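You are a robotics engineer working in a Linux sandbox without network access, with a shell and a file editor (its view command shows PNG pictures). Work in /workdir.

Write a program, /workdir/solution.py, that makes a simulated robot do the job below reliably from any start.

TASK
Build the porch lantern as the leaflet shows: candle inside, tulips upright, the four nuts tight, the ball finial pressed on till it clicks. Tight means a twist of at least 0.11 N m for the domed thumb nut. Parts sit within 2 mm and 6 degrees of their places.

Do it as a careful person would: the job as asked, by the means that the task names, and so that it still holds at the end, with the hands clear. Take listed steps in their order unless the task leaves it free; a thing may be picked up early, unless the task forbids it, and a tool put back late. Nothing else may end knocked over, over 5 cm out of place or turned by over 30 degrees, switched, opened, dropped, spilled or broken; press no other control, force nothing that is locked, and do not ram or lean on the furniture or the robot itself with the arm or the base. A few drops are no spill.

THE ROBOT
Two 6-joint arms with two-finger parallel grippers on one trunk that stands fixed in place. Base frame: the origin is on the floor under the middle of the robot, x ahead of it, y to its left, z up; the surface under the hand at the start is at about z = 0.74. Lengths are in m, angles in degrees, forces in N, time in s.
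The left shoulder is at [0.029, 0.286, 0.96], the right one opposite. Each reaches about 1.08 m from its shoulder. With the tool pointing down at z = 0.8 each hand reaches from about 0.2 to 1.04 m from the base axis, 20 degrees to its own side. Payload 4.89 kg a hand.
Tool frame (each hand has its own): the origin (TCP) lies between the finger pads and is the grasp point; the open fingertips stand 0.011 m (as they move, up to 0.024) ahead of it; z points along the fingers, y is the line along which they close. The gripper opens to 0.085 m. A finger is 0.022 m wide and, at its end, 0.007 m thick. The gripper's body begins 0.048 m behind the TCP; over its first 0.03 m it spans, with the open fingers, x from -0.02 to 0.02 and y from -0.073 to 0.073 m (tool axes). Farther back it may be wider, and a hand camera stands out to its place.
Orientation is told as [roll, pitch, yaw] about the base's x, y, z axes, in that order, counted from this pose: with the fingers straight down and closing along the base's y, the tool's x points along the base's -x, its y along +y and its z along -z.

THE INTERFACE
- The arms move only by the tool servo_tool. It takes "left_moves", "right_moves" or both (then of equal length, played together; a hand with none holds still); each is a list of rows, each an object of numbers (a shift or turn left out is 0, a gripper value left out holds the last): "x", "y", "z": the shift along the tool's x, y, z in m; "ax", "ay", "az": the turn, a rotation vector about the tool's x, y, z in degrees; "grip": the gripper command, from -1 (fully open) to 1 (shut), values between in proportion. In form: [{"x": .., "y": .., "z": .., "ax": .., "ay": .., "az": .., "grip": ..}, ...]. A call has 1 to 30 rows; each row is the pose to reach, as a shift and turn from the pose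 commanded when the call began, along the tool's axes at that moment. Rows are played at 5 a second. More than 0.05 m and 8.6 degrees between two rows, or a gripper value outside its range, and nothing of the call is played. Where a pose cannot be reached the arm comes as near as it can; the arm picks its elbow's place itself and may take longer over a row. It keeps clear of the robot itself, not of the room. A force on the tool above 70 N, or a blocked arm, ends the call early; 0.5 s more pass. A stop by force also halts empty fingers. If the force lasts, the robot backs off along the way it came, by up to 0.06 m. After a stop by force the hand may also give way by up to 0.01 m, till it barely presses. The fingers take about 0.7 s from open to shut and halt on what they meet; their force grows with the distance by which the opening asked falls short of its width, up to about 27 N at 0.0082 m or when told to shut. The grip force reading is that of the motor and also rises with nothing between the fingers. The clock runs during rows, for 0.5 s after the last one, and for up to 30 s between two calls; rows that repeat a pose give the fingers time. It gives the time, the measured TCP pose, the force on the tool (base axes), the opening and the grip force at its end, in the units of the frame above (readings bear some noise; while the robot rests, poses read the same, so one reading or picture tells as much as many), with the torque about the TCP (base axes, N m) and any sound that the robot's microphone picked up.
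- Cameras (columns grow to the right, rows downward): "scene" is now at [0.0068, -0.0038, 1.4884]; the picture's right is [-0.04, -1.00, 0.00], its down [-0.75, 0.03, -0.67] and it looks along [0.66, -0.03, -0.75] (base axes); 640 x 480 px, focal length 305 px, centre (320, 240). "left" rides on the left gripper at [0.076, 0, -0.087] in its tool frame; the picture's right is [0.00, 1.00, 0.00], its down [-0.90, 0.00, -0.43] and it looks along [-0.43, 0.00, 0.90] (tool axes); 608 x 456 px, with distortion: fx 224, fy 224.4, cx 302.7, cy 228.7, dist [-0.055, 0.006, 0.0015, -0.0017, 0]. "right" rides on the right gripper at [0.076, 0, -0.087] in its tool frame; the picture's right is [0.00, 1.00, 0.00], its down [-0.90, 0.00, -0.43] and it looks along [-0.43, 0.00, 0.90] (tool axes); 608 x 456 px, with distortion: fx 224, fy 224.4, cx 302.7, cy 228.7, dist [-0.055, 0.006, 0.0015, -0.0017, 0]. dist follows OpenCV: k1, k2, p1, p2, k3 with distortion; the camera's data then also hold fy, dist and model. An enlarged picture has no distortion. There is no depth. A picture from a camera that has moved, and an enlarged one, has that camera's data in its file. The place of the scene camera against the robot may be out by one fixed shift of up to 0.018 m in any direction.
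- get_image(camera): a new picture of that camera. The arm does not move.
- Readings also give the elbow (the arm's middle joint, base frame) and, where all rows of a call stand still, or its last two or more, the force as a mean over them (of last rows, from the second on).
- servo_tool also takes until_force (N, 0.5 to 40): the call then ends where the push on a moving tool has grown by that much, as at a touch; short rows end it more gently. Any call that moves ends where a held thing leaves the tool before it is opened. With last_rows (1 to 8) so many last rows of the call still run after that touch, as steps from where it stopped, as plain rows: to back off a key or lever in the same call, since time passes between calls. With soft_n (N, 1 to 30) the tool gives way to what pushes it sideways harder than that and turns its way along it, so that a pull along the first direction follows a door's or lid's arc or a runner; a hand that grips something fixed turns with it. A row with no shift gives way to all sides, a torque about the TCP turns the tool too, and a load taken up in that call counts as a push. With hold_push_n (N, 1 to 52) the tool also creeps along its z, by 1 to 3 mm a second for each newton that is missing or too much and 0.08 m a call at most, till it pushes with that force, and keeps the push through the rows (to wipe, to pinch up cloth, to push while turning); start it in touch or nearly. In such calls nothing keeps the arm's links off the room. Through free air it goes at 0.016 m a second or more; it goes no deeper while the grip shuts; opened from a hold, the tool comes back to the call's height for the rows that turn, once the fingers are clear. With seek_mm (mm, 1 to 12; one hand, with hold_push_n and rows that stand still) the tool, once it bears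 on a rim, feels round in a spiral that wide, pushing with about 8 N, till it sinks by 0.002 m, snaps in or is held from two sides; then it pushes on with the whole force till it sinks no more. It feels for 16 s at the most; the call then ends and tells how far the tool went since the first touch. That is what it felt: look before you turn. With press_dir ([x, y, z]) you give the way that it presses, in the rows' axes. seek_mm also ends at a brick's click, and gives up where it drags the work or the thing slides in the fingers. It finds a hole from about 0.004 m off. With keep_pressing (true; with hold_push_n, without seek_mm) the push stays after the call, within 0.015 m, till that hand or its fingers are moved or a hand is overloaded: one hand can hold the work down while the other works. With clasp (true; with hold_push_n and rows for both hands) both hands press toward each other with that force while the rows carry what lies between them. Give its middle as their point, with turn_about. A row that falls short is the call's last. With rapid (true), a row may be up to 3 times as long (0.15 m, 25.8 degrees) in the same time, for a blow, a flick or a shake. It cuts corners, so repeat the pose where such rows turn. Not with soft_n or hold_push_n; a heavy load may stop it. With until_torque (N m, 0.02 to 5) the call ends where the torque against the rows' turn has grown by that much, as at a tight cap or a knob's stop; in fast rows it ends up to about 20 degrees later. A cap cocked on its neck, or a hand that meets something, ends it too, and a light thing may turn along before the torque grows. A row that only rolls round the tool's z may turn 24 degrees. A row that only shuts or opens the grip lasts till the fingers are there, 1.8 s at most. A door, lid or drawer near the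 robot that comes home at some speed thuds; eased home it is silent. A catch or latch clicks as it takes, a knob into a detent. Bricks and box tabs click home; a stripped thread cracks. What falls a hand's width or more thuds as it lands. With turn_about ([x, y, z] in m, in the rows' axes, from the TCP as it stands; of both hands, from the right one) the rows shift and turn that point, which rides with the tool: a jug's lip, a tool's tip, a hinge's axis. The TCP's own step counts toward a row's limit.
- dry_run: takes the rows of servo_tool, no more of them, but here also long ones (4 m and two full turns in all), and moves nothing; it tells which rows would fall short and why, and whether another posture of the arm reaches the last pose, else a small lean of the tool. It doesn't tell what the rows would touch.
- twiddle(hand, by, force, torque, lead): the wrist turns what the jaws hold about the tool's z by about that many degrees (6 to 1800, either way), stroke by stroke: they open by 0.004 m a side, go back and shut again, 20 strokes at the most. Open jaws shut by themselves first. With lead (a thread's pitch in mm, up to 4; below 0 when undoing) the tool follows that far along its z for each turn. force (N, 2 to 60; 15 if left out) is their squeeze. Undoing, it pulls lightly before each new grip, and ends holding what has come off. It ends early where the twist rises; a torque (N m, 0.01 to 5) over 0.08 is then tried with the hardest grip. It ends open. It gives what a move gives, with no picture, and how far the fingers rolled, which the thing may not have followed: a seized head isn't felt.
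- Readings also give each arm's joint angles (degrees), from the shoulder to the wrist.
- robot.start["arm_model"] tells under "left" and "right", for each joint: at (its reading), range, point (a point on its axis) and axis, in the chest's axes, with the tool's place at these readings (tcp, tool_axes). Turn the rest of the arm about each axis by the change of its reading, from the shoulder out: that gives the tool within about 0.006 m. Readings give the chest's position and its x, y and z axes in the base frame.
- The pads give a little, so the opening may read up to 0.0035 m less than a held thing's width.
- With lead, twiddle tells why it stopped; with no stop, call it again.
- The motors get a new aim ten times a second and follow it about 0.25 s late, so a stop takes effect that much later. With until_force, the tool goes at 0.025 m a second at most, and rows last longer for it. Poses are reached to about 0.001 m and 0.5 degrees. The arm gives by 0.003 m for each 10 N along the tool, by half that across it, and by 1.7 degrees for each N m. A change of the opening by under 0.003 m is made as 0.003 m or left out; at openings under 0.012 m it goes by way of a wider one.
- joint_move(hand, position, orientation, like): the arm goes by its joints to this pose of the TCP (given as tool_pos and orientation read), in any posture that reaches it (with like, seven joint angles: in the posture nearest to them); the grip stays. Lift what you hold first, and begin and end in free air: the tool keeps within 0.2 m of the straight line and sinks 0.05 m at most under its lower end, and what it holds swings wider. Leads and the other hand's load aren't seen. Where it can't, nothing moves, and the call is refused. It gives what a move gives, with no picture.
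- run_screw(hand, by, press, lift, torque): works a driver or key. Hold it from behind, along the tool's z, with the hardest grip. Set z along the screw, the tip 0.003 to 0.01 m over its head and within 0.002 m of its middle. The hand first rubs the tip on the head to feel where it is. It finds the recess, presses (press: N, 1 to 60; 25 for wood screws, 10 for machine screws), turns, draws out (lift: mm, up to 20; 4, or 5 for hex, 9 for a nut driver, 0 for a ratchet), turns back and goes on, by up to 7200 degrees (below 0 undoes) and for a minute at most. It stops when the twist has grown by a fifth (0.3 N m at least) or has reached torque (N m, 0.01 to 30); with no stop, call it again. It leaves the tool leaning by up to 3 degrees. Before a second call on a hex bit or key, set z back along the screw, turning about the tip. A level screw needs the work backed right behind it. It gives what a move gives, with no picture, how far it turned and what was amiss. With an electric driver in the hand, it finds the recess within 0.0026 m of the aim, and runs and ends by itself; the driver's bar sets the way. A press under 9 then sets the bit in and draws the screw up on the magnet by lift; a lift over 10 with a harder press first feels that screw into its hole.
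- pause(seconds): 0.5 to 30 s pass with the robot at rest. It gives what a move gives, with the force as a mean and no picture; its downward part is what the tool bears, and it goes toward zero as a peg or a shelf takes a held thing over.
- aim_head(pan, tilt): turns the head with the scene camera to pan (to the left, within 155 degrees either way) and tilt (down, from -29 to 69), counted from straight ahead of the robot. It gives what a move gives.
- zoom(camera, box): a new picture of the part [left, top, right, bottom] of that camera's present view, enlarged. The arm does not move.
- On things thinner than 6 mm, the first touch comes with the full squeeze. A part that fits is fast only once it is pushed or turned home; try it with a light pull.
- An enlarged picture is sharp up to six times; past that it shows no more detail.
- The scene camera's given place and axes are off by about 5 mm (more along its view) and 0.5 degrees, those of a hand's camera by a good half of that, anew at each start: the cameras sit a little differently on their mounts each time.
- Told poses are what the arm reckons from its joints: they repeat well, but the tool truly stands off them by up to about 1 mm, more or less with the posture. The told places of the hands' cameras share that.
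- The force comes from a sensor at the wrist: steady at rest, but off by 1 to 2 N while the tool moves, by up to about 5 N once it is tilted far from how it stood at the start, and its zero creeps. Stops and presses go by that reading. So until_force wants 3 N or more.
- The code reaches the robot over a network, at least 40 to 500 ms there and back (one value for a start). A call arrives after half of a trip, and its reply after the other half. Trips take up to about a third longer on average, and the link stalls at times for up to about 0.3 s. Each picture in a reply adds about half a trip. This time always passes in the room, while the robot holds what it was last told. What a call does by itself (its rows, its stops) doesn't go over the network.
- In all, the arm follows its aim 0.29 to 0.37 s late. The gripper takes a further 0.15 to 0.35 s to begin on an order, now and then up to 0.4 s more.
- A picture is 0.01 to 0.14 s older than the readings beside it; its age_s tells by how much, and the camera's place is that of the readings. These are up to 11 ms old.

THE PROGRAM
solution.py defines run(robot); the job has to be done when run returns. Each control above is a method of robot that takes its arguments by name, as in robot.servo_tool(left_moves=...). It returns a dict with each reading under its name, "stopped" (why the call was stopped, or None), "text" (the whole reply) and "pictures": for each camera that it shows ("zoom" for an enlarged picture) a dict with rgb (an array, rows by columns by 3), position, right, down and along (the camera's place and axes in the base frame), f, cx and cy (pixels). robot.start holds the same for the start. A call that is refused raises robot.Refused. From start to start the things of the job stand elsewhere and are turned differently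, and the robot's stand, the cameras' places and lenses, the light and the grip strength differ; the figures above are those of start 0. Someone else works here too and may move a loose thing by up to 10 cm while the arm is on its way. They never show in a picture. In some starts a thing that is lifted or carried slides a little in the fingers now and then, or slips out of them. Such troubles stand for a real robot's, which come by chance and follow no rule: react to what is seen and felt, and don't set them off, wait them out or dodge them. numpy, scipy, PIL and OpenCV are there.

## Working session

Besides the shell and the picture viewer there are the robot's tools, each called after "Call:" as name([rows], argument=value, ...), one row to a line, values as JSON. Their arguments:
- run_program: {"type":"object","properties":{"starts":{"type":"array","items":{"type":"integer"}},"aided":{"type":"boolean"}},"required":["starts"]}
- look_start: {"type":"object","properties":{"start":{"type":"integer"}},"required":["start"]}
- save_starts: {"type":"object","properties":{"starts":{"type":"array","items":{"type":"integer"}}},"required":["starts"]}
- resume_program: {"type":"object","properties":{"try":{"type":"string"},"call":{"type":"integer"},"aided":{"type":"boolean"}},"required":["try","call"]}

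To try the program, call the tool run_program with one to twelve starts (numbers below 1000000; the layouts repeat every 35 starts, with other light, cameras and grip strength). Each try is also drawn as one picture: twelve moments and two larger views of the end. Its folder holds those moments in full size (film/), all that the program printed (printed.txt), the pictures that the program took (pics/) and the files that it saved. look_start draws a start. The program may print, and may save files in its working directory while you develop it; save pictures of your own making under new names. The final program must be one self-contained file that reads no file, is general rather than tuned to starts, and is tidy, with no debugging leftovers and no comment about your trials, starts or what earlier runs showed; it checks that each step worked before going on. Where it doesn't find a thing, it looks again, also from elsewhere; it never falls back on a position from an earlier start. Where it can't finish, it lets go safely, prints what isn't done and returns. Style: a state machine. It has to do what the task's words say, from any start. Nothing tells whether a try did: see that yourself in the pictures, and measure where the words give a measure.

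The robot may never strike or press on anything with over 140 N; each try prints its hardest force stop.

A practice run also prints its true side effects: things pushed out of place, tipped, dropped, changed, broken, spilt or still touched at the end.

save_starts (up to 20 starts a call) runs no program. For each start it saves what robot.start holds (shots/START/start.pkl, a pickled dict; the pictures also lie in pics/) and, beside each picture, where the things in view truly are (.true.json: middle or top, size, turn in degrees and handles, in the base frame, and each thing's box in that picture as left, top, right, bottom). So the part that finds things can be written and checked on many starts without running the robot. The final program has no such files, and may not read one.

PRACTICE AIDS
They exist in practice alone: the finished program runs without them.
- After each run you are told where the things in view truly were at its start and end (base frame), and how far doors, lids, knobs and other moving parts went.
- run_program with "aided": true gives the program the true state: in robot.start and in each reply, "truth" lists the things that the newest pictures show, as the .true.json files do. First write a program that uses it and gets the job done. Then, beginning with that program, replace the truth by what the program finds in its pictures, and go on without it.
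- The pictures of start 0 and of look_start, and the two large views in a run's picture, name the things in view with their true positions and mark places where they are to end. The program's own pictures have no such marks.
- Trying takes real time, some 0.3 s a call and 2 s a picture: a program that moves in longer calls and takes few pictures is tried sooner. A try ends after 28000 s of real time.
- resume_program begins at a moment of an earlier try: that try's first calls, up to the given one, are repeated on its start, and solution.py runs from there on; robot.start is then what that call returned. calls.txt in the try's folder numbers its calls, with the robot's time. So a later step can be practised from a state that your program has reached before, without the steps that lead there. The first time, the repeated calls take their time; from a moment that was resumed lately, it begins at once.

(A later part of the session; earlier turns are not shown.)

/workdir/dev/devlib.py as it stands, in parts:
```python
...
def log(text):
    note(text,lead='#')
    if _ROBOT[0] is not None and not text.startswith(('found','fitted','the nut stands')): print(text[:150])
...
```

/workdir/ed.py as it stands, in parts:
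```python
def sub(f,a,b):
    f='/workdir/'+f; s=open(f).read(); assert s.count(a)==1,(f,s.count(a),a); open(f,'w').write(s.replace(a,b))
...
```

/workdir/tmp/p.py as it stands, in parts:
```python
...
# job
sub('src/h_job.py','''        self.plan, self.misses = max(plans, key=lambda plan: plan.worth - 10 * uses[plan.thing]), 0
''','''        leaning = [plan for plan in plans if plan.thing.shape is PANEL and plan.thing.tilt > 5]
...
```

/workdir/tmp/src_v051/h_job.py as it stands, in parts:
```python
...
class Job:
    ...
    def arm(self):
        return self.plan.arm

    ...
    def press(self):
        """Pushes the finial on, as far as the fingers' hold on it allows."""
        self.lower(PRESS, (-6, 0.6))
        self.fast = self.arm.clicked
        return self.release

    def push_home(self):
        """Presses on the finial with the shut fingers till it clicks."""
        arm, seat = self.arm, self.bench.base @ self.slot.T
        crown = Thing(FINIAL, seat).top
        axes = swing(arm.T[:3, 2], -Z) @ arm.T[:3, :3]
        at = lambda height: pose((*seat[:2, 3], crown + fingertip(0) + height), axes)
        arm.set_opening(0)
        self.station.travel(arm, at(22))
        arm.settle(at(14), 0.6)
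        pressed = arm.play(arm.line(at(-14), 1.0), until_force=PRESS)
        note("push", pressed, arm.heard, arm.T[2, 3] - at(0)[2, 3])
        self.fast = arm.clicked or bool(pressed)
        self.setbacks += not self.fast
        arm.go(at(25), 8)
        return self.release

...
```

```bash
cd /workdir && cat src/f_station.py
```

```text
# ---------------------------------------------------------------- looking round

def around(thing, margin):
    """Points that frame a part with a margin."""
    corners = apply(thing.T, thing.shape.corners)
    return corners + margin * unit(corners - thing.middle)


class Station:
    """Both arms at the bench: they keep out of each other's way and keep track of what is there."""

    def __init__(self, robot):
        self.readings = dict(robot.start)
        self.arms = [Arm(robot, self.readings, side) for side in ("left", "right")]
        self.bench = Bench()
        self.first_picture = robot.start["pictures"]["scene"]

    def other(self, arm):
        return self.arms[1 - self.arms.index(arm)]

    def obstacles(self, arm, without=None):
        return Bodies(self.bench.things(without) + self.bench.room() + self.other(arm).parts(self.other(arm).T))

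    def travel(self, arm, goal):
        if not arm.travel(goal, self.obstacles(arm)):
            raise Trouble(f"no clear way for the {arm.side} arm")

    def try_travel(self, arm, goal):
        """Goes to a pose if there is room at it and a clear way to it."""
        obstacles = self.obstacles(arm)
        return not arm.shuns(goal) and arm.fits([goal], obstacles, 14.0) and arm.travel(goal, obstacles)

    def unbar(self):
        for arm in self.arms:
            arm.barred.clear()

    def park(self, arm):
        """Puts a hand high at its own end of the mat."""
        if arm.home is None:
            room, (_, middle, top) = Bodies(self.bench.room()), self.bench.mat[:3, 3]
            places = itertools.product((450, 400, 350, 300), (480, 560, 640), (330, 380))
            poses = (pose((x, middle + arm.sign * aside, top + height), upright(0)) for aside, x, height in places)
            arm.home = next((T for T in poses if arm.fits([T], room, 40.0)), arm.T)
        if gap(arm.T, arm.home)[0] > 10:
            self.travel(arm, arm.home)

    def employ(self, arm):
        self.park(self.other(arm))
        return arm

    def nearer_first(self, point):
        return sorted(self.arms, key=lambda arm: -arm.sign * point[1])

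    def find_mat(self):
        """Roughly finds the mat with the head's camera, and then the leaflet."""
        picture, bench, head = self.first_picture, self.bench, self.arms[0]
        for pan, tilt in ((0, 50), (-15, 45), (15, 45), (0, 35), (0, 62), (0, 48)):
            view = View(picture)
            rough = scan([view], MAT, [level(0, 0, 0, yaw) for yaw in range(-15, 16, 3)],
                         grid((250, 900), (-300, 300), 12) + (TABLE_GUESS + MAT_THICKNESS) * Z, 12, 3)
            best = best_of(fit([view], MAT, T, (30, 30, 0.1, 0.01, 0.01, 5), 20) for T in rough)
            if best.merit > 0.25:
                bench.mat = best.T
                return self.find_leaflet(view, lens_of(picture))
            head.call("aim_head", pan=pan, tilt=tilt)
            picture = head.call("get_image", camera="scene")["pictures"]["scene"]
        raise Trouble("the mat is not in sight")

    def find_leaflet(self, view, lens):
        """Looks for it behind the mat: in the head's view, and again more closely with the arms out of the way."""
        bench, cast = self.bench, view.balance(self.bench.everywhere(10, -30))
        bench.find_leaflet([view])
        for arm in self.arms:
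            self.park(arm)
        area = apply(bench.mat, [(x, y, z) for x, z in ((140, 0), (400, 290)) for y in (-380, 380)])
        bench.find_leaflet([View(zoom_on(self.arms[0], "scene", lens, view.T, area), cast=cast)])

    def overhead(self, arm, spot, half=(205, 150), height=290.0, yaws=(0, 40, -40, 90, -90)):
        """A picture of a patch of the bench from above; None if the hand can't get there."""
        for lean, yaw in itertools.product((0, 15, 30, -20), yaws):
            axes = arm.leaning(spot, upright(yaw_of(self.bench.mat) + yaw), lean)
            if self.try_travel(arm, pose(spot - axes @ (0.15 * height, 0, height), axes)):
                return arm.look(spot + rectangle(*half, 0) @ self.bench.mat[:3, :3].T)
        return None

    def find_base(self, arm):
        bench = self.bench
        for offset in ((0, 0), (-40, 90), (-40, -90), (-40, 220), (-40, -220)):
            view = self.overhead(arm, apply(bench.mat, (*offset, 0)), (230, 200), 330.0)
            if view:
                arm.cast = view.balance(bench.everywhere(10, -30))
                note("cast", arm.side, 100 * arm.cast)
                places = bench.around(apply(bench.mat, (*offset, 0)), 200, 6)
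                found = bench.search_base([view], places, 6)
                if found is not None:
                    bench.base = found
                    return view
        raise Trouble("the base is not in sight")

    def calibrate_camera(self, arm):
        """Measures how the camera sits on the hand, by looking at the base from all round."""
        bench = self.bench
        views = [self.find_base(self.employ(arm))]
        plate = apply(bench.base, (0, 0, 50))
        for yaw, tilt in ((0, 0), (-70, 25), (-140, 0), (-70, -20), (0, 25), (70, -20), (140, 0), (70, 25)):
            for share, lean, distance in itertools.product((1, 0), (0, 15, 30), (205, 250)):
                axes = arm.leaning(plate, upright(arm.sign * yaw) @ turn(Y, tilt * share), lean)
                if self.try_travel(arm, pose(plate - distance * axes[:, 2], axes)):
                    views.append(arm.look(apply(bench.base, BASE.corners * (1.25, 1.25, 1.05))))
                    break
        correction, base = arm.correction, bench.base
        for _ in range(4):
            correction, base, seen = calibrate(views, BASE, base, correction)
        if seen < 5:
            raise Trouble(f"the {arm.side} camera could not be calibrated")
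        arm.correction, arm.calibrated = correction, True
        note("calibrated", arm.side, desc(correction), desc(base), seen, len(views))
        bench.base = level(*base[:3, 3], yaw_of(base))
        bench.mat[2, 3] = bench.base[2, 3]

    def survey(self):
        """Finds the whole kit."""
        bench, views = self.bench, []
        for arm in self.arms:
            if not arm.calibrated:
                self.calibrate_camera(arm)
            for x, y in ((35, 95), (-25, 280)):
                views.append(self.overhead(self.employ(arm), apply(bench.mat, (x, arm.sign * y, 0)), (235, 150)))
        views = [view for view in views if view]
        bench.refine_mat(views)
        if bench.leaflet is not None:
            bench.refine_leaflet(views)
        for shape in KIT:
            places = bench.everywhere(step_for(shape), -15 if shape in (FRAME, PANEL, POST) else 80)
            bench.search(views, shape, places)
        bench.surveyed = True

    def peer(self, arm, thing, unlike):
        """A close picture of a part, as free of cover as can be and from another side than `unlike`; or none."""
        points, screens, options = apply(thing.T, thing.shape.filling), self.bench.screens(thing), []
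        for yaw, lean in itertools.product(range(-150, 151, 30), (0, 20, -20)):
            axes = arm.leaning(thing.middle, upright(yaw_of(self.bench.mat) + yaw), lean)
            distance = (self.bench.skyline() + 45 - thing.middle[2]) / -axes[2, 2]
            goal = pose(thing.middle - axes @ (-5, 0, distance), axes)
            eye = apply(goal @ arm.mount, np.zeros(3))
            worth = -6 * hidden_from(eye, points, screens).mean() + min(abs(wrap(yaw - unlike)), 80) / 80
            options.append((worth - abs(lean) / 30 - abs(wrap(yaw - unlike)) / 400 - abs(yaw) / 400, goal))
        for _, goal in sorted(options, key=lambda option: -option[0]):
            if self.try_travel(arm, goal):
                return [arm.look(around(thing, 25))]
        return []

    def overviews(self, spot, half, yaws):
        """Pictures of a patch of the bench with the hand turned different ways, by whichever arm gets there."""
        for arm in self.nearer_first(spot):
            spread = [np.array(self.bench.mat[:3, :3] @ turn(Z, yaw) @ X) * 40 for yaw in yaws]
            views = [self.overhead(self.employ(arm), spot + aside, (half, half), yaws=(yaw, yaw + 40, yaw - 40))
                     for yaw, aside in zip(yaws, spread)]
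            if any(views):
                return [view for view in views if view]
        return []

    def measure(self, views, thing):
        """Finds a loose part's exact pose, and returns the views that count: only the last if it has moved since."""
        best = self.bench.examine(views[-1:], thing)
        if len(views) > 1 and best.merit > PLAUSIBLE:
            both = self.bench.examine(views, thing)
            best, views = (both, views) if both.merit > best.merit - 0.15 else (best, views[-1:])
        note("measure", thing.shape.name, desc(best.T), best.score, best.colour, best.count)
        keep(views[-1:], [(thing.shape, best.T)], self.bench.screens(thing))
        if best.merit < PLAUSIBLE:
            self.bench.lose(thing)
            raise Trouble(f"the {thing.shape.name} is not where it was")
        thing.T = best.T
        return views

    def measure_held(self, arm, view=None):
        """Finds how the part sits between the fingers: about as it was taken, unless it has slid down in them."""
        shape, screens = arm.held.shape, self.bench.screens()
        view = view or arm.look(around(Thing(shape, arm.T @ arm.held.T), 14))
        expected, pivot, axes = view.tool @ arm.taken, inverse(arm.taken)[:3, 3], view.tool[:3, :3]
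        tight, wide = (0.5, 0.6, 0.4, 0.4, min(0.8, 35 / shape.radius), 0.6), (1.2, 0.6, 3, 0.6, 4, 0.6)
        firm = fit([view], shape, expected, tight, 2.0, screens, pivot, axes)
        slid = best_of(fit([view], shape, shifted(expected, -drop * Z), wide, 3.0, screens, pivot, axes)
                       for drop in range(-2, min(36, round(2 * shape.radius)), 4))
        best = slid if slid.merit > firm.merit + (0.06 if slid.T[2, 3] < firm.T[2, 3] else 0.2) else firm
        note("held", "SLID" if best is slid else "", desc(inverse(view.tool) @ best.T @ inverse(arm.taken)), best.score, best.colour, best.count, firm.merit, slid.merit)
        keep([view], [(shape, best.T)], screens)
        if best.merit < 0.3:
            raise Trouble(f"the {shape.name} is not in the hand as it was")
        arm.held.T = inverse(view.tool) @ best.T
        if best is slid and gap(best.T, expected)[0] > 2.5:
            arm.taken = arm.held.T

    def measure_both(self, arm, mouth):
        """Finds the held part and the lantern from the same standpoint; `mouth` is where they are to meet."""
        bench, held = self.bench, Thing(arm.held.shape, arm.T @ arm.held.T)
        views = [arm.look(np.r_[around(held, 12), apply(bench.base, mouth) + circle(20, 0)]),
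                 arm.look(around(Thing(bench.lantern(), bench.base), 10))]
        self.measure_held(arm, views[0])
        best = bench.fit_lantern(views, 4.0, [(held.shape.solids, arm.T @ arm.held.T, 1.0)])
        if best.score < 0.45:
            raise Trouble("the lantern is not where it was")
        bench.place_base(best.T, mouth)

    def find_lantern(self, arm, slot):
        """Brings the lantern's place up to date, after a part was put in a slot."""
        bench = self.bench
        view = arm.look(around(Thing(bench.lantern(), bench.base), 25))
        best = bench.fit_lantern([view], 5.0, [(slot.shape.solids, bench.base @ slot.T, 2.0)])
        if best.score < 0.45:
            best = Fit(bench.search_base([view], bench.around(bench.base[:3, 3], 60, 4), 4))
        if best.T is None:
            raise Trouble("the lantern is not where it was")
        bench.place_base(best.T, slot.T[:3, 3])
        return view

    def measure_fitted(self, arm, slot):
        """Fits a part that was let go at its place."""
        bench, shape, view = self.bench, slot.shape, self.find_lantern(arm, slot)
        others, seat = [(solids, T, 0.0) for solids, T in bench.lantern_parts()], bench.base @ slot.T
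        seated = fit([view], shape, seat, (1, 1, 1, 1, 1, 2), 3.0, others)
        raised = best_of(fit([view], shape, shifted(seat, lift * Z), (2, 2, 3, 3, 3, 3), 3.0, others)
                         for lift in (4, 8, 12, 16))
        best = raised if raised.merit > seated.merit + 0.1 else seated
        note("fitted", shape.name, desc(inverse(seat) @ best.T), best.score, best.colour, best.count, seated.merit, raised.merit)
        keep([view], [(shape, best.T)], others)
        return best
```

```bash
cd /workdir && grep -h "\. push " runs/*/log.txt | sed 's/stopped in row [0-9]*//; s/(\(left\|right\) hand)//' | cut -c1-260 | awk '{n=NF; print ($0 ~ /click/ ? "CLICK" : "silent"), $n}' | sort | awk '{a[$1]=a[$1]" "substr($2,1,5)} END{for(k in a) print k, a[k]}'; grep -n -B1 -A4 "def clicked" src/d_arm.py; grep -l "\. push " runs/*/log.txt | wc -l; grep -l "fitted a finial" runs/*/log.txt | wc -l
```

```text
silent  -0.07 -0.19 0.09 0.24 0.31 0.31 0.37 0.42 0.49 0.5 0.53 0.61 0.68 0.7 0.73 0.76 0.83 0.84 0.85 0.95 0.96 0.97 0.98 1.16 1.16 1.17 1.38 1.41
154-    @property
155:    def clicked(self):
156-        return "snap" in self.heard or "click" in self.heard
157-
158-    def call(self, name, **arguments):
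159-        try:
28
71
```

```bash
cd /workdir && grep -H "\. push " runs/*/log.txt | cut -c1-330 | tail -6;  echo; grep -h "\. push " runs/*/log.txt | grep -c snap; f=$(grep -l "\. push " runs/04*/log.txt | tail -1); grep -B22 -A8 "\. push " $f | cut -c1-200
```

```text
runs/039_start119/log.txt:  . push stopped in row 29 (left hand): the force on the tool changed by as much as was asked; the commanded pose now lies on the row's line, as far along as the tool got snap -0.07
runs/039_start87/log.txt:  . push None snap 1.41
runs/039_start90/log.txt:  . push None snap 0.24
runs/041_start151/log.txt:  . push None snap 0.95
runs/041_start158/log.txt:  . push None snap 0.98
runs/041_start162/log.txt:  . push None snap 0.31

28
  . plan fit [  0.     0.    33.78 180.     0.    -0.  ] [ 489.25 -234.49  782.    179.99    0.    179.97] 14.48
  . measure finial [ 489.41 -234.71  748.24    0.      0.01  179.97] 0.69 1.0 128
 [589 t=2050 k184] grasp finial right
  . free [ 0.6   0.01 -0.57  0.1  -0.09 -0.13]
  . grasp 20.9 20.4 21 [0.2 0.  0.4] [ 0.6   0.01 -0.57  0.1  -0.09  0.37]
 [593 t=2063 k184] lift finial right
  . held  [-0.48  0.08 -0.48 -0.02 -0.09  0.  ] 0.71 0.88 63 0.71 0.77
 [595 t=2065 k185] carry finial right
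 [596 t=2070 k185] align finial right
  . held  [-0.28  0.15 -0.3  -0.01 -0.35  0.  ] 0.74 0.86 62 0.74 0.79
  . lantern [-0.07  0.32  0.12  0.    0.   -0.02] 0.74 0.46 684
  . align 0.26 0.46 28.34
 [602 t=2077 k188] insert finial right
  . lower True 1.93 [0.3 0.4 1.2] [-0.02  0.04  0.03]
 [603 t=2081 k188] press finial right
  . lower False 1.44 [ 1.4 -0.6 16. ] [0.04 0.08 0.02]
 [604 t=2085 k188] release finial right
 [606 t=2089 k188] check finial right
  . lantern [ 0.08  0.06  0.01  0.01 -0.    0.03] 0.76 0.5 594
  . fitted finial [ 0.27  0.13  1.3   0.46  0.05 -0.  ] 0.81 1.0 74 0.81 0.83
 [607 t=2089 k190] push_home finial right
  . EXTRA servo_tool {'heard': 'snap'}
  . push None snap 0.31
 [613 t=2106 k190] release finial right
 [615 t=2110 k190] check finial right
  . lantern [ 0.08 -0.43  0.04 -0.    0.   -0.03] 0.8 0.47 636
  . fitted finial [-0.05 -0.16  0.35  0.15  0.53  0.  ] 0.78 1.0 67 0.78 0.77
# fitted a finial
 [616 t=2110 k192] choose finial right
 [616 t=2110 k192] finish finial right
 [617 t=2115 k192] report finial right
```

```bash
cd /workdir && python3 - <<'E'
from ed import sub
sub('src/h_job.py','''        self.fast = self.arm.clicked
        return self.release
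''','''        self.fast = self.has_clicked()
        return self.release

    def has_clicked(self):
        log("the finial has clicked" if self.arm.clicked else "the finial has not clicked yet")
        return self.arm.clicked
''')
sub('src/h_job.py','self.fast = arm.clicked or bool(pressed)','self.fast = self.has_clicked() or bool(pressed)')
E
python3 tidy.py; ./build.sh dev/devlib.py dev/e7.py; cat dev/e7.py; df -h /workdir | tail -1
```

```text
undefined []
unused ['__init__', '_', 'run']
unused attrs set()
2715 lines; long: []
def run(robot):
    drive(robot,ckpt=globals().get('CKPT'))
/dev/vda        252G   17G   65G  21% /
```

Call:
run_program(starts=[212,220,221,223,228,229,232,233,234,236], aided=true)

```text
start 212: the program ran to its end; ended at 2100 s after 605 calls; force stops 0; side effects: none; picture: runs/052_start212/film.png
truly, at the start (base frame, m): lantern base middle [0.388, -0.053, 0.828], turned -19.0 degrees; candle holder middle [0.399, -0.377, 0.758], turned 57.0 degrees; battery candle middle [0.289, -0.242, 0.78], turned 161.0 degrees; grooved corner post middle [0.444, 0.078, 0.809], turned -90.0 degrees; tulip panel middle [0.417, -0.202, 0.807], turned -90.0 degrees; grooved corner post middle [0.524, 0.077, 0.809], turned -90.0 degrees; tulip panel middle [0.462, -0.202, 0.807], turned -90.0 degrees; grooved corner post middle [0.444, 0.138, 0.809], turned 0.0 degrees; tulip panel middle [0.507, -0.202, 0.807], turned -90.0 degrees; grooved corner post middle [0.524, 0.137, 0.809], turned 0.0 degrees; tulip panel middle [0.552, -0.203, 0.807], turned -90.0 degrees; lantern top frame middle [0.52, 0.252, 0.766], turned -90.0 degrees; lantern roof middle [0.581, -0.361, 0.78], turned -13.0 degrees; domed thumb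 nut middle [0.296, 0.272, 0.756], turned 41.0 degrees; domed thumb nut middle [0.389, 0.071, 0.756], turned -14.0 degrees; domed thumb nut middle [0.613, 0.214, 0.748], turned 153.0 degrees
truly, at the end (base frame, m): lantern base middle [0.386, -0.055, 0.828], turned -21.0 degrees; candle holder middle [0.386, -0.056, 0.776], turned 75.0 degrees; battery candle middle [0.385, -0.056, 0.801], turned -160.0 degrees; grooved corner post middle [0.451, -0.027, 0.827], turned 159.0 degrees; tulip panel middle [0.433, -0.074, 0.828], turned -111.0 degrees; grooved corner post middle [0.357, 0.009, 0.827], turned -112.0 degrees; tulip panel middle [0.404, -0.009, 0.828], turned 159.0 degrees; grooved corner post middle [0.414, -0.12, 0.827], turned 69.0 degrees; tulip panel middle [0.367, -0.102, 0.828], turned 159.0 degrees; grooved corner post middle [0.321, -0.084, 0.827], turned -22.0 degrees; tulip panel middle [0.339, -0.037, 0.828], turned -111.0 degrees; lantern top frame middle [0.385, -0.056, 0.892], turned -111.0 degrees; lantern roof middle [0.386, -0.056, 0.92], turned 69.0 degrees; domed thumb nut middle [0.45, -0.027, 0.907], turned -76.0 degrees; domed thumb nut middle [0.357, 0.009, 0.907], turned -50.0 degrees; domed thumb nut middle [0.321, -0.084, 0.907], turned -142.0 degrees
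approach: the holder is not where it was
the finial has clicked
the lantern is built

start 220: the program ran to its end; ended at 2154 s after 654 calls; force stops 0; side effects: none; picture: runs/052_start220/film.png
truly, at the start (base frame, m): lantern base middle [0.412, -0.036, 0.828], turned -14.0 degrees; candle holder middle [0.335, -0.349, 0.758], turned 148.0 degrees; battery candle middle [0.249, -0.107, 0.78], turned -71.0 degrees; grooved corner post middle [0.394, 0.069, 0.809], turned -91.0 degrees; tulip panel middle [0.364, -0.211, 0.807], turned -91.0 degrees; grooved corner post middle [0.474, 0.067, 0.809], turned -91.0 degrees; tulip panel middle [0.409, -0.212, 0.807], turned -91.0 degrees; grooved corner post middle [0.395, 0.129, 0.809], turned -1.0 degrees; tulip panel middle [0.453, -0.213, 0.807], turned -91.0 degrees; grooved corner post middle [0.475, 0.127, 0.809], turned -1.0 degrees; tulip panel middle [0.498, -0.213, 0.807], turned -91.0 degrees; lantern top frame middle [0.473, 0.242, 0.766], turned -91.0 degrees; lantern roof middle [0.551, -0.424, 0.779], turned 135.0 degrees; domed thumb nut middle [0.298, 0.199, 0.756], turned -86.0 degrees; domed thumb nut middle [0.257, 0.084, 0.756], turned -16.0 degrees; domed thumb nut middle [0.35, 0.27, 0.756], turned -172.0 degrees
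truly, at the end (base frame, m): lantern base middle [0.412, -0.036, 0.828], turned -16.0 degrees; candle holder middle [0.412, -0.036, 0.776], turned 177.0 degrees; grooved corner post middle [0.474, -0.001, 0.827], turned 165.0 degrees; tulip panel middle [0.461, -0.05, 0.828], turned -106.0 degrees; grooved corner post middle [0.351, -0.07, 0.827], turned -16.0 degrees; tulip panel middle [0.426, 0.013, 0.828], turned 164.0 degrees; grooved corner post middle [0.447, -0.098, 0.827], turned 74.0 degrees; tulip panel middle [0.399, -0.084, 0.828], turned 164.0 degrees; grooved corner post middle [0.378, 0.026, 0.827], turned -105.0 degrees; tulip panel middle [0.365, -0.022, 0.828], turned -106.0 degrees; lantern top frame middle [0.412, -0.035, 0.892], turned -106.0 degrees; lantern roof middle [0.413, -0.036, 0.92], turned 164.0 degrees; domed thumb nut middle [0.351, -0.07, 0.907], turned -106.0 degrees; domed thumb nut middle [0.447, -0.097, 0.907], turned -165.0 degrees; domed thumb nut middle [0.474, -0.001, 0.907], turned -28.0 degrees; domed thumb nut middle [0.378, 0.026, 0.907], turned 46.0 degrees
the finial has clicked
the lantern is built

start 221: the program ran to its end; ended at 2240 s after 602 calls; force stops 0; side effects: none; picture: runs/052_start221/film.png
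truly, at the start (base frame, m): lantern base middle [0.713, 0.027, 0.828], turned -162.0 degrees; candle holder middle [0.641, -0.241, 0.758], turned 27.0 degrees; battery candle middle [0.564, 0.057, 0.78], turned 64.0 degrees; grooved corner post middle [0.689, 0.16, 0.809], turned -91.0 degrees; tulip panel middle [0.661, -0.119, 0.807], turned -91.0 degrees; grooved corner post middle [0.769, 0.159, 0.809], turned -91.0 degrees; tulip panel middle [0.706, -0.12, 0.807], turned -91.0 degrees; grooved corner post middle [0.69, 0.22, 0.809], turned -1.0 degrees; tulip panel middle [0.751, -0.12, 0.807], turned -91.0 degrees; grooved corner post middle [0.77, 0.219, 0.809], turned -1.0 degrees; tulip panel middle [0.796, -0.121, 0.807], turned -91.0 degrees; lantern top frame middle [0.766, 0.334, 0.766], turned -91.0 degrees; lantern roof middle [0.848, -0.331, 0.779], turned 1.0 degrees; domed thumb nut middle [0.614, -0.191, 0.756], turned -94.0 degrees; domed thumb nut middle [0.638, 0.215, 0.756], turned 37.0 degrees; domed thumb nut middle [0.545, 0.176, 0.756], turned 140.0 degrees
truly, at the end (base frame, m): lantern base middle [0.711, 0.029, 0.828], turned -163.0 degrees; candle holder middle [0.711, 0.029, 0.776], turned 39.0 degrees; battery candle middle [0.711, 0.029, 0.801], turned 96.0 degrees; grooved corner post middle [0.745, 0.091, 0.827], turned -163.0 degrees; tulip panel middle [0.759, 0.043, 0.828], turned -73.0 degrees; grooved corner post middle [0.649, 0.063, 0.827], turned -73.0 degrees; tulip panel middle [0.725, -0.019, 0.828], turned -163.0 degrees; grooved corner post middle [0.773, -0.005, 0.827], turned 106.0 degrees; tulip panel middle [0.697, 0.076, 0.828], turned -164.0 degrees; grooved corner post middle [0.678, -0.034, 0.827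], turned 17.0 degrees; tulip panel middle [0.663, 0.015, 0.828], turned -73.0 degrees; lantern top frame middle [0.711, 0.029, 0.892], turned -73.0 degrees; lantern roof middle [0.712, 0.029, 0.92], turned 16.0 degrees; domed thumb nut middle [0.649, 0.062, 0.907], turned 28.0 degrees; domed thumb nut middle [0.745, 0.091, 0.907], turned -14.0 degrees; domed thumb nut middle [0.774, -0.005, 0.907], turned -27.0 degrees
approach: the holder is not where it was
the finial has not clicked yet
the finial has clicked
the lantern is built

start 223: the program ran to its end; ended at 2024 s after 616 calls; force stops 0; side effects: none; picture: runs/052_start223/film.png
truly, at the start (base frame, m): lantern base middle [0.421, -0.051, 0.828], turned -114.0 degrees; candle holder middle [0.402, -0.434, 0.757], turned 3.0 degrees; battery candle middle [0.278, -0.267, 0.78], turned -5.0 degrees; grooved corner post middle [0.396, 0.07, 0.809], turned -91.0 degrees; tulip panel middle [0.367, -0.209, 0.807], turned -91.0 degrees; grooved corner post middle [0.476, 0.069, 0.809], turned -91.0 degrees; tulip panel middle [0.412, -0.21, 0.807], turned -91.0 degrees; grooved corner post middle [0.396, 0.13, 0.809], turned -1.0 degrees; tulip panel middle [0.457, -0.211, 0.807], turned -91.0 degrees; grooved corner post middle [0.476, 0.129, 0.809], turned -1.0 degrees; tulip panel middle [0.502, -0.211, 0.807], turned -91.0 degrees; lantern top frame middle [0.473, 0.244, 0.766], turned -91.0 degrees; lantern roof middle [0.533, -0.423, 0.78], turned 33.0 degrees; domed thumb nut middle [0.282, 0.038, 0.756], turned 73.0 degrees; domed thumb nut middle [0.246, 0.203, 0.756], turned 24.0 degrees; domed thumb nut middle [0.344, 0.185, 0.756], turned 60.0 degrees
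truly, at the end (base frame, m): lantern base middle [0.42, -0.05, 0.828], turned -115.0 degrees; candle holder middle [0.42, -0.049, 0.776], turned 96.0 degrees; battery candle middle [0.42, -0.05, 0.801], turned 45.0 degrees; grooved corner post middle [0.486, -0.025, 0.827], turned 155.0 degrees; tulip panel middle [0.465, -0.07, 0.828], turned -115.0 degrees; grooved corner post middle [0.395, 0.017, 0.827], turned -113.0 degrees; tulip panel middle [0.44, -0.004, 0.828], turned 156.0 degrees; grooved corner post middle [0.444, -0.116, 0.827], turned 65.0 degrees; tulip panel middle [0.398, -0.094, 0.828], turned 156.0 degrees; grooved corner post middle [0.353, -0.074, 0.827], turned -24.0 degrees; tulip panel middle [0.374, -0.029, 0.828], turned -115.0 degrees; lantern top frame middle [0.419, -0.049, 0.892], turned -114.0 degrees; lantern roof middle [0.419, -0.049, 0.92], turned 66.0 degrees; domed thumb nut middle [0.395, 0.017, 0.907], turned 25.0 degrees; domed thumb nut middle [0.353, -0.074, 0.907], turned -26.0 degrees; domed thumb nut middle [0.444, -0.116, 0.907], turned -88.0 degrees
the finial has clicked
the lantern is built

start 228: the program ran to its end; ended at 2110 s after 631 calls; force stops 0; side effects: none; picture: runs/052_start228/film.png
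truly, at the start (base frame, m): lantern base middle [0.614, 0.121, 0.828], turned -78.0 degrees; candle holder middle [0.468, -0.177, 0.758], turned -108.0 degrees; battery candle middle [0.398, -0.121, 0.78], turned 102.0 degrees; grooved corner post middle [0.545, 0.23, 0.809], turned -90.0 degrees; tulip panel middle [0.52, -0.05, 0.807], turned -90.0 degrees; grooved corner post middle [0.625, 0.23, 0.809], turned -90.0 degrees; tulip panel middle [0.565, -0.05, 0.807], turned -90.0 degrees; grooved corner post middle [0.545, 0.29, 0.809], turned 0.0 degrees; tulip panel middle [0.61, -0.05, 0.807], turned -90.0 degrees; grooved corner post middle [0.625, 0.29, 0.809], turned 0.0 degrees; tulip panel middle [0.655, -0.05, 0.807], turned -90.0 degrees; lantern top frame middle [0.62, 0.405, 0.766], turned -90.0 degrees; lantern roof middle [0.572, -0.282, 0.779], turned -173.0 degrees; domed thumb nut middle [0.38, 0.286, 0.748], turned 85.0 degrees; domed thumb nut middle [0.453, 0.405, 0.756], turned -100.0 degrees; domed thumb nut middle [0.404, 0.412, 0.756], turned -113.0 degrees
truly, at the end (base frame, m): lantern base middle [0.611, 0.122, 0.828], turned -80.0 degrees; candle holder middle [0.611, 0.122, 0.776], turned -99.0 degrees; battery candle middle [0.61, 0.122, 0.801], turned 99.0 degrees; grooved corner post middle [0.652, 0.18, 0.827], turned -170.0 degrees; tulip panel middle [0.66, 0.131, 0.828], turned -81.0 degrees; grooved corner post middle [0.553, 0.162, 0.827], turned -80.0 degrees; tulip panel middle [0.619, 0.072, 0.828], turned -170.0 degrees; grooved corner post middle [0.668, 0.081, 0.827], turned 100.0 degrees; tulip panel middle [0.603, 0.171, 0.828], turned -170.0 degrees; grooved corner post middle [0.569, 0.064, 0.827], turned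 10.0 degrees; tulip panel middle [0.561, 0.113, 0.828], turned -81.0 degrees; lantern top frame middle [0.61, 0.122, 0.892], turned -80.0 degrees; lantern roof middle [0.611, 0.122, 0.92], turned -170.0 degrees; domed thumb nut middle [0.553, 0.163, 0.907], turned -20.0 degrees; domed thumb nut middle [0.57, 0.064, 0.907], turned -55.0 degrees; domed thumb nut middle [0.652, 0.179, 0.907], turned -153.0 degrees
grasp: the fingers missed the nut
the nut is gone from its place
the finial has not clicked yet
the finial has clicked
the lantern is built

start 229: the program ran to its end; ended at 2065 s after 605 calls; force stops 0; side effects: none; picture: runs/052_start229/film.png
truly, at the start (base frame, m): lantern base middle [0.41, 0.065, 0.828], turned 90.0 degrees; candle holder middle [0.478, -0.317, 0.758], turned 120.0 degrees; battery candle middle [0.217, -0.078, 0.775], turned 41.0 degrees; grooved corner post middle [0.395, 0.18, 0.809], turned -90.0 degrees; tulip panel middle [0.37, -0.1, 0.807], turned -90.0 degrees; grooved corner post middle [0.475, 0.18, 0.809], turned -90.0 degrees; tulip panel middle [0.415, -0.1, 0.807], turned -90.0 degrees; grooved corner post middle [0.395, 0.24, 0.809], turned 0.0 degrees; tulip panel middle [0.46, -0.1, 0.807], turned -90.0 degrees; grooved corner post middle [0.475, 0.24, 0.809], turned 0.0 degrees; tulip panel middle [0.505, -0.1, 0.807], turned -90.0 degrees; lantern top frame middle [0.47, 0.355, 0.766], turned -90.0 degrees; lantern roof middle [0.345, -0.288, 0.78], turned -13.0 degrees; domed thumb nut middle [0.298, 0.372, 0.756], turned -39.0 degrees; domed thumb nut middle [0.269, 0.176, 0.756], turned 148.0 degrees; domed thumb nut middle [0.53, 0.157, 0.756], turned -126.0 degrees
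truly, at the end (base frame, m): lantern base middle [0.41, 0.067, 0.828], turned 88.0 degrees; grooved corner post middle [0.461, 0.115, 0.827], turned 178.0 degrees; tulip panel middle [0.46, 0.065, 0.828], turned -92.0 degrees; grooved corner post middle [0.359, 0.019, 0.827], turned -2.0 degrees; tulip panel middle [0.412, 0.117, 0.828], turned 178.0 degrees; grooved corner post middle [0.458, 0.015, 0.827], turned 88.0 degrees; tulip panel middle [0.408, 0.017, 0.828], turned 178.0 degrees; grooved corner post middle [0.362, 0.119, 0.827], turned -92.0 degrees; tulip panel middle [0.361, 0.068, 0.828], turned -92.0 degrees; lantern top frame middle [0.41, 0.067, 0.892], turned -92.0 degrees; lantern roof middle [0.411, 0.067, 0.92], turned -2.0 degrees; domed thumb nut middle [0.459, 0.016, 0.907], turned -105.0 degrees; domed thumb nut middle [0.462, 0.116, 0.907], turned -137.0 degrees; domed thumb nut middle [0.359, 0.019, 0.907], turned 8.0 degrees; domed thumb nut middle [0.362, 0.119, 0.907], turned 11.0 degrees; ball finial middle [0.411, 0.067, 0.958], turned -1.0 degrees
the finial has clicked
the lantern is built

start 232: the program ran to its end; ended at 2333 s after 639 calls; force stops 0; side effects: none; picture: runs/052_start232/film.png
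truly, at the start (base frame, m): lantern base middle [0.554, -0.05, 0.828], turned 180.0 degrees; candle holder middle [0.497, -0.33, 0.758], turned 162.0 degrees; battery candle middle [0.42, 0.026, 0.776], turned 110.0 degrees; grooved corner post middle [0.595, 0.08, 0.809], turned -90.0 degrees; tulip panel middle [0.57, -0.2, 0.807], turned -90.0 degrees; grooved corner post middle [0.675, 0.08, 0.809], turned -90.0 degrees; tulip panel middle [0.615, -0.2, 0.807], turned -90.0 degrees; grooved corner post middle [0.595, 0.14, 0.809], turned 0.0 degrees; tulip panel middle [0.66, -0.2, 0.807], turned -90.0 degrees; grooved corner post middle [0.675, 0.14, 0.809], turned 0.0 degrees; tulip panel middle [0.705, -0.2, 0.807], turned -90.0 degrees; lantern top frame middle [0.67, 0.255, 0.766], turned -90.0 degrees; lantern roof middle [0.758, -0.362, 0.779], turned -41.0 degrees; domed thumb nut middle [0.538, -0.245, 0.756], turned -53.0 degrees; domed thumb nut middle [0.669, 0.018, 0.756], turned 45.0 degrees; domed thumb nut middle [0.548, 0.136, 0.756], turned 80.0 degrees
truly, at the end (base frame, m): lantern base middle [0.554, -0.05, 0.828], turned 179.0 degrees; candle holder middle [0.553, -0.05, 0.776], turned 177.0 degrees; battery candle middle [0.554, -0.05, 0.801], turned 125.0 degrees; grooved corner post middle [0.605, -0.001, 0.827], turned 179.0 degrees; tulip panel middle [0.604, -0.05, 0.828], turned -91.0 degrees; grooved corner post middle [0.505, 0.001, 0.827], turned -90.0 degrees; tulip panel middle [0.555, 0.001, 0.828], turned 179.0 degrees; grooved corner post middle [0.603, -0.1, 0.827], turned 89.0 degrees; tulip panel middle [0.553, -0.1, 0.828], turned 180.0 degrees; grooved corner post middle [0.503, -0.099, 0.827], turned -1.0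 degrees; tulip panel middle [0.504, -0.049, 0.828], turned -91.0 degrees; lantern top frame middle [0.554, -0.05, 0.892], turned -90.0 degrees; lantern roof middle [0.554, -0.05, 0.92], turned -1.0 degrees; domed thumb nut middle [0.503, -0.099, 0.907], turned -16.0 degrees; domed thumb nut middle [0.505, 0.001, 0.907], turned -14.0 degrees; domed thumb nut middle [0.605, -0.001, 0.907], turned -45.0 degrees
set_down: the left arm stopped in row 6 (left hand): the held thing left the tool; the commanded pose is now the measured one
carry: the right arm stopped in row 8 (right hand): the held thing left the tool; the commanded pose is now the measured one
the finial has clicked
the lantern is built

start 233: the program ran to its end; ended at 2757 s after 789 calls; force stops 0; side effects: none; picture: runs/052_start233/film.png
truly, at the start (base frame, m): lantern base middle [0.361, 0.052, 0.828], turned -80.0 degrees; candle holder middle [0.438, -0.264, 0.758], turned -22.0 degrees; battery candle middle [0.25, -0.213, 0.78], turned -90.0 degrees; grooved corner post middle [0.395, 0.18, 0.809], turned -90.0 degrees; tulip panel middle [0.37, -0.1, 0.807], turned -90.0 degrees; grooved corner post middle [0.475, 0.18, 0.809], turned -90.0 degrees; tulip panel middle [0.415, -0.1, 0.807], turned -90.0 degrees; grooved corner post middle [0.395, 0.24, 0.809], turned 0.0 degrees; tulip panel middle [0.46, -0.1, 0.807], turned -90.0 degrees; grooved corner post middle [0.475, 0.24, 0.809], turned 0.0 degrees; tulip panel middle [0.505, -0.1, 0.807], turned -90.0 degrees; lantern top frame middle [0.47, 0.355, 0.766], turned -90.0 degrees; lantern roof middle [0.526, -0.315, 0.78], turned -169.0 degrees; domed thumb nut middle [0.247, 0.15, 0.756], turned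 -40.0 degrees; domed thumb nut middle [0.298, 0.266, 0.756], turned -23.0 degrees; domed thumb nut middle [0.362, 0.417, 0.756], turned -131.0 degrees
truly, at the end (base frame, m): lantern base middle [0.362, 0.051, 0.828], turned -80.0 degrees; candle holder middle [0.362, 0.051, 0.776], turned 2.0 degrees; battery candle middle [0.362, 0.051, 0.801], turned -65.0 degrees; grooved corner post middle [0.403, 0.108, 0.827], turned -170.0 degrees; tulip panel middle [0.412, 0.059, 0.828], turned -80.0 degrees; grooved corner post middle [0.304, 0.091, 0.827], turned -80.0 degrees; tulip panel middle [0.372, 0.001, 0.828], turned -170.0 degrees; grooved corner post middle [0.42, 0.01, 0.827], turned 100.0 degrees; tulip panel middle [0.354, 0.1, 0.828], turned -170.0 degrees; grooved corner post middle [0.322, -0.007, 0.827], turned 10.0 degrees; tulip panel middle [0.313, 0.042, 0.828], turned -80.0 degrees; lantern top frame middle [0.362, 0.05, 0.892], turned -80.0 degrees; lantern roof middle [0.362, 0.051, 0.92], turned -80.0 degrees; domed thumb nut middle [0.42, 0.01, 0.907], turned 146.0 degrees; domed thumb nut middle [0.403, 0.109, 0.907], turned -18.0 degrees; domed thumb nut middle [0.322, -0.007, 0.907], turned -84.0 degrees
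carry: the right arm stopped in row 7 (right hand): the held thing left the tool; the commanded pose is now the measured one
lift: the right arm stopped in row 4 (right hand): the held thing left the tool; the commanded pose is now the measured one
set_down: the right arm stopped in row 6 (right hand): the held thing left the tool; the commanded pose is now the measured one
grasp: the fingers missed the nut
the nut is gone from its place
set_down: the right arm stopped in row 26 (right hand): the held thing left the tool; the commanded pose is now the measured one
the finial has clicked
the lantern is built

start 234: the program ran to its end; ended at 2236 s after 652 calls; force stops 0; side effects: none; picture: runs/052_start234/film.png
truly, at the start (base frame, m): lantern base middle [0.442, 0.038, 0.828], turned -112.0 degrees; candle holder middle [0.382, -0.331, 0.758], turned 179.0 degrees; battery candle middle [0.304, -0.153, 0.78], turned 139.0 degrees; grooved corner post middle [0.447, 0.159, 0.809], turned -91.0 degrees; tulip panel middle [0.416, -0.121, 0.807], turned -91.0 degrees; grooved corner post middle [0.527, 0.157, 0.809], turned -91.0 degrees; tulip panel middle [0.461, -0.122, 0.807], turned -91.0 degrees; grooved corner post middle [0.448, 0.219, 0.809], turned -1.0 degrees; tulip panel middle [0.506, -0.123, 0.807], turned -91.0 degrees; grooved corner post middle [0.528, 0.217, 0.809], turned -1.0 degrees; tulip panel middle [0.551, -0.124, 0.807], turned -91.0 degrees; lantern top frame middle [0.526, 0.332, 0.766], turned -91.0 degrees; lantern roof middle [0.57, -0.321, 0.78], turned -151.0 degrees; domed thumb nut middle [0.322, -0.026, 0.756], turned 27.0 degrees; domed thumb nut middle [0.334, 0.332, 0.756], turned 46.0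 degrees; domed thumb nut middle [0.319, 0.205, 0.756], turned -159.0 degrees
truly, at the end (base frame, m): lantern base middle [0.449, 0.026, 0.828], turned -124.0 degrees; grooved corner post middle [0.519, 0.039, 0.827], turned 146.0 degrees; tulip panel middle [0.491, -0.003, 0.828], turned -125.0 degrees; grooved corner post middle [0.437, 0.096, 0.827], turned -125.0 degrees; tulip panel middle [0.478, 0.067, 0.828], turned 145.0 degrees; grooved corner post middle [0.462, -0.044, 0.827], turned 56.0 degrees; tulip panel middle [0.421, -0.016, 0.828], turned 145.0 degrees; grooved corner post middle [0.38, 0.013, 0.827], turned -34.0 degrees; tulip panel middle [0.408, 0.055, 0.828], turned -124.0 degrees; lantern top frame middle [0.449, 0.026, 0.892], turned -125.0 degrees; lantern roof middle [0.45, 0.025, 0.92], turned -124.0 degrees; domed thumb nut middle [0.519, 0.039, 0.907], turned 41.0 degrees; domed thumb nut middle [0.462, -0.044, 0.907], turned -63.0 degrees; domed thumb nut middle [0.38, 0.013, 0.907], turned -66.0 degrees; domed thumb nut middle [0.437, 0.095, 0.907], turned -16.0 degrees; ball finial middle [0.45, 0.025, 0.958], turned -34.0 degrees
align: the lantern is not where it was
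align: the lantern is not where it was
set_aside: no room to set the frame down
align: the lantern is not where it was
set_aside: no room to set the frame down
the finial is gone from its place
lift: the left arm stopped in row 4 (left hand): the held thing left the tool; the commanded pose is now the measured one
the finial has not clicked yet
the finial has clicked
the lantern is built

start 236: the program ran to its end; ended at 2116 s after 609 calls; force stops 0; side effects: none; picture: runs/052_start236/film.png
truly, at the start (base frame, m): lantern base middle [0.309, 0.054, 0.828], turned 170.0 degrees; candle holder middle [0.424, -0.309, 0.758], turned 78.0 degrees; battery candle middle [0.328, -0.218, 0.78], turned -72.0 degrees; grooved corner post middle [0.395, 0.18, 0.809], turned -90.0 degrees; tulip panel middle [0.37, -0.1, 0.807], turned -90.0 degrees; grooved corner post middle [0.475, 0.18, 0.809], turned -90.0 degrees; tulip panel middle [0.415, -0.1, 0.807], turned -90.0 degrees; grooved corner post middle [0.395, 0.24, 0.809], turned 0.0 degrees; tulip panel middle [0.46, -0.1, 0.807], turned -90.0 degrees; grooved corner post middle [0.475, 0.24, 0.809], turned 0.0 degrees; tulip panel middle [0.505, -0.1, 0.807], turned -90.0 degrees; lantern top frame middle [0.47, 0.355, 0.766], turned -90.0 degrees; lantern roof middle [0.541, -0.246, 0.78], turned 169.0 degrees; domed thumb nut middle [0.445, 0.13, 0.756], turned -136.0 degrees; domed thumb nut middle [0.514, 0.158, 0.756], turned -80.0 degrees; domed thumb nut middle [0.266, 0.181, 0.756], turned 159.0 degrees
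truly, at the end (base frame, m): lantern base middle [0.307, 0.052, 0.828], turned 169.0 degrees; grooved corner post middle [0.366, 0.091, 0.827], turned 169.0 degrees; tulip panel middle [0.356, 0.042, 0.828], turned -101.0 degrees; grooved corner post middle [0.268, 0.111, 0.827], turned -102.0 degrees; tulip panel middle [0.317, 0.101, 0.828], turned 169.0 degrees; grooved corner post middle [0.346, -0.007, 0.827], turned 79.0 degrees; tulip panel middle [0.296, 0.003, 0.828], turned 169.0 degrees; grooved corner post middle [0.248, 0.013, 0.827], turned -12.0 degrees; tulip panel middle [0.258, 0.062, 0.828], turned -101.0 degrees; lantern top frame middle [0.306, 0.052, 0.892], turned -101.0 degrees; lantern roof middle [0.306, 0.052, 0.92], turned 169.0 degrees; domed thumb nut middle [0.248, 0.013, 0.907], turned -169.0 degrees; domed thumb nut middle [0.346, -0.007, 0.907], turned 13.0 degrees; domed thumb nut middle [0.268, 0.111, 0.907], turned -31.0 degrees; domed thumb nut middle [0.366, 0.091, 0.907], turned -56.0 degrees; ball finial middle [0.306, 0.052, 0.958], turned 2.0 degrees
grasp: the fingers missed the finial
the finial is gone from its place
the finial has clicked
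the lantern is built
```

```bash
cd /workdir; n=$(grep -n "align: the lantern is not" runs/052_start234/log.txt | head -1 | cut -d: -f1); sed -n "$((n-42)),$((n+110))p" runs/052_start234/log.txt | grep -v "verify\|tulip" | cut -c1-150
```

```text
  . lantern [-0.14  0.08  0.15  0.   -0.    0.02] 0.73 0.74 617
  . fitted panel [-0.02 -0.14  0.05 -0.01  0.02  0.27] 0.98 0.96 59 0.98 0.96
# fitted a panel
 [270 t=681 k84] choose panel right
 [270 t=681 k84] locate panel right
  . measure panel [ 551.81 -123.73  748.6    -0.01    0.     88.67] 0.88 0.86 98
 [272 t=686 k85] approach panel right
  . plan fit [  0.     0.   104.43 180.     0.   180.  ] [ 551.8  -123.73  853.03 -179.99   -0.    -91.33] 13.06
  . measure panel [ 551.22 -123.36  748.59   -0.01   -0.     88.65] 0.95 1.0 76
 [274 t=692 k86] grasp panel right
  . free [-0.18 -0.69 -0.28  0.29  0.    0.05]
  . grasp 25.4 4.7 5.2 [-1.3  0.5  0.4] [-0.18 -0.59  0.72  0.19  0.    0.05]
 [278 t=702 k86] lift panel right
  . held  [-0.01 -0.46 -0.04  0.12  0.03 -0.2 ] 0.59 1.0 41 0.59 0.62
 [280 t=703 k87] carry panel right
 [281 t=709 k87] align panel right
  . held  [-0.04 -0.45  0.    0.09  0.01 -0.09] 0.84 1.0 41 0.84 0.85
  . lantern [ 0.07 -0.14  0.23  0.01  0.01 -0.05] 0.72 0.8 1206
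  . align 1.51 0.24 48.0
 [284 t=713 k90] insert panel right
  . lower False 105.1 [-0.6  0.4 -0.2] [-0.04 -0.08  0.  ]
  . lower True -0.3 [-0.1  0.8  1. ] [-0.07  0.03  0.01]
 [286 t=723 k90] release panel right
 [288 t=727 k90] check panel right
  . lantern [-0.11  0.02  0.19 -0.    0.01  0.03] 0.74 0.73 679
  . fitted panel [-0.    0.   -0.03  0.14  0.   -0.13] 0.99 1.0 52 0.99 0.97
# fitted a panel
 [289 t=727 k92] choose panel right
 [289 t=727 k92] locate frame left
  . measure frame [526.2  332.02 760.63  -0.01   0.01  -1.3 ] 0.89 0.98 231
 [292 t=740 k93] approach frame left
  . plan fit [  0.    49.5   17.23 180.     0.   180.  ] [ 527.33  381.51  777.86 -179.99   -0.01  178.7 ] 14.9
  . measure frame [525.97 331.96 760.62  -0.05  -0.06  -1.32] 0.85 0.99 421
 [295 t=749 k94] grasp frame left
  . free [ 0.3  -0.07 -0.68 -0.05  0.06  0.08]
  . grasp 27.6 34.8 35 [-0.5  1.2  1.3] [ 0.2   0.03 -0.78 -0.05  0.06  0.08]
 [299 t=759 k94] lift frame left
  . held  [-0.1  -0.18 -0.09 -0.02  0.07  0.11] 0.85 0.99 143 0.85 0.85
 [301 t=760 k95] carry frame left
 [303 t=768 k95] align frame left
  . held SLID [ 0.85  0.16 -1.55  1.25 -4.68 -0.56] 0.85 0.97 132 0.51 0.85
  . lantern [ 1.32 -2.71 -0.01  0.   -0.   -1.98] 0.17 0.5 358
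# align: the lantern is not where it was
  . 
 [305 t=768 k98] recover frame left
 [305 t=768 k98] retry frame left
  . lantern [ 4.95 -6.18 -0.02 -0.   -0.   -8.8 ] 0.3 0.31 145
 [307 t=771 k99] carry frame left
 [308 t=776 k99] align frame left
  . held  [ 0.25  0.11 -0.18  1.24 -1.63  0.32] 0.75 0.95 121 0.75 0.87
  . lantern [-0.01 -0.46  0.    0.    0.    1.79] 0.26 0.91 176
# align: the lantern is not where it was
  . 
 [310 t=776 k102] recover frame left
 [310 t=776 k102] set_aside frame left
# set_aside: no room to set the frame down
  . 
 [311 t=779 k102] recover frame left
 [311 t=779 k102] retry frame left
  . lantern [ -0.1  -11.41   0.     0.    -0.    -4.09] 0.39 0.02 92
 [313 t=780 k103] carry frame left
 [314 t=786 k103] align frame left
  . held  [ 0.29  0.15 -0.09  1.2  -1.84  0.46] 0.76 0.99 119 0.76 0.84
  . lantern [ 0.75 -6.95 -0.   -0.    0.   -6.05] 0.1 0.14 200
# align: the lantern is not where it was
  . 
 [316 t=786 k106] recover frame left
 [316 t=786 k106] set_aside frame left
# set_aside: no room to set the frame down
  . 
 [317 t=790 k106] recover frame left
 [317 t=790 k106] retry frame left
# the finial is gone from its place
  . lantern [ 4.21 -0.59 -0.   -0.   -0.   -1.67] 0.12 0.19 100
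 [319 t=791 k107] carry frame left
 [320 t=797 k107] align frame left
  . held  [ 0.31  0.24 -0.09  1.16 -1.95  0.46] 0.79 1.0 119 0.79 0.87
  . lantern [-0.53  0.23  0.01 -0.   -0.    0.2 ] 0.75 0.14 202
  . align 0.3 0.51 27.39
 [325 t=803 k110] insert frame left
  . lower False 8.51 [-0.5  0.9 -0.4] [-0.11 -0.09 -0.01]
  . lower True 0.43 [-0.5  1.   0.6] [-0.11 -0.09 -0.01]
 [327 t=809 k110] release frame left
 [329 t=813 k110] check frame left
  . lantern [ 0.64 -0.04 -0.01  0.   -0.   -0.01] 0.58 0.45 92
  . fitted frame [-0.68 -0.53 -0.29 -0.04 -0.05  0.25] 0.93 0.99 154 0.93 0.93
# fitted a frame
 [330 t=813 k112] choose frame left
 [330 t=813 k112] hunt nut left
  . lantern [-0.66 -0.23  0.04  0.03 -0.01  0.36] 0.7 0.91 645
  . found a finial [327.7  31.7 762.8] tilt 177.2 merit 0.73
 [334 t=823 k116] choose nut left
 [334 t=823 k116] locate nut left
  . measure nut [326.49 116.52 748.58   0.01   0.01 -90.  ] 0.79 0.97 86
 [336 t=837 k117] approach nut left
  . plan fit [   0.      0.     27.44 -180.      0.   -120.  ] [326.49 116.51 776.02 179.99   0.   150.  ] 14.48
  . measure nut [326.27 116.26 748.65   0.01  -0.01 -90.  ] 0.75 0.98 180
 [339 t=845 k118] grasp nut left
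  . free [ 0.83 -0.09 -0.31 -0.4   0.21  0.2 ]
  . grasp 27.3 16.1 16.2 [-1.1  1.3  0.3] [ 0.83 -0.09 -0.41 -0.4   0.21  0.2 ]
 [344 t=857 k118] lift nut left
  . held  [ 0.1   0.09  0.    0.01 -0.16 -0.  ] 0.77 0.97 48 0.77 0.79
 [346 t=858 k119] carry nut left
 [347 t=863 k119] align nut left
  . held  [ 0.13 -0.01  0.02 -0.01 -0.21 -0.  ] 0.8 0.93 50 0.8 0.82
  . lantern [ 0.18 -0.28 -0.17  0.   -0.01 -0.2 ] 0.71 0.71 362
  . align 1.58 0.42 27.64
 [354 t=872 k122] insert nut left
  . lower True 4.54 [-0.4  1.2  0.4] [-0.2  -0.11 -0.01]
 [355 t=876 k122] run_down nut left
  . twiddle 1800 0.13 1050.0 7 None
  . twiddle 1800 0.13 900.0 6 None
  . twiddle 1800 0.13 243.0 4 the twist at the wrist rose to the torque asked for
 [358 t=1039 k122] release nut left
 [360 t=1042 k122] check nut left
  . lantern [ 4.75 -4.52 -0.03 -0.   -0.01 -1.42] 0.73 0.74 367
  . fitted nut [-0.23  0.59  0.2   0.08 -0.04 -0.  ] 0.81 1.0 92 0.81 0.81
 [361 t=1042 k124] tighten nut left
  . lantern [ 0.19 -0.06 -0.04 -0.01 -0.02 -0.05] 0.65 0.7 397
  . twiddle 30 0.15 0.0 2 the twist at the wrist rose to the torque asked for
  . strain 27.2 0.0 [0.13 0.1  0.09 0.09 0.08 0.02 0.03 0.01 0.   0.04]
  . unloaded 0.01
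  . twiddle 90 0.15 1.0 2 the twist at the wrist rose to the torque asked for
  . strain 27.6 -0.01 [0.15]
  . unloaded -0.01
# the nut stands 0.16 N m
 [386 t=1104 k125] release nut left
 [387 t=1107 k125] check nut left
  . lantern [ 0.34 -1.28 -0.07 -0.   -0.01 -0.62] 0.73 0.7 355
  . fitted nut [-0.28  0.55 -0.04  0.24  0.16  0.  ] 0.8 1.0 90 0.8 0.81
```

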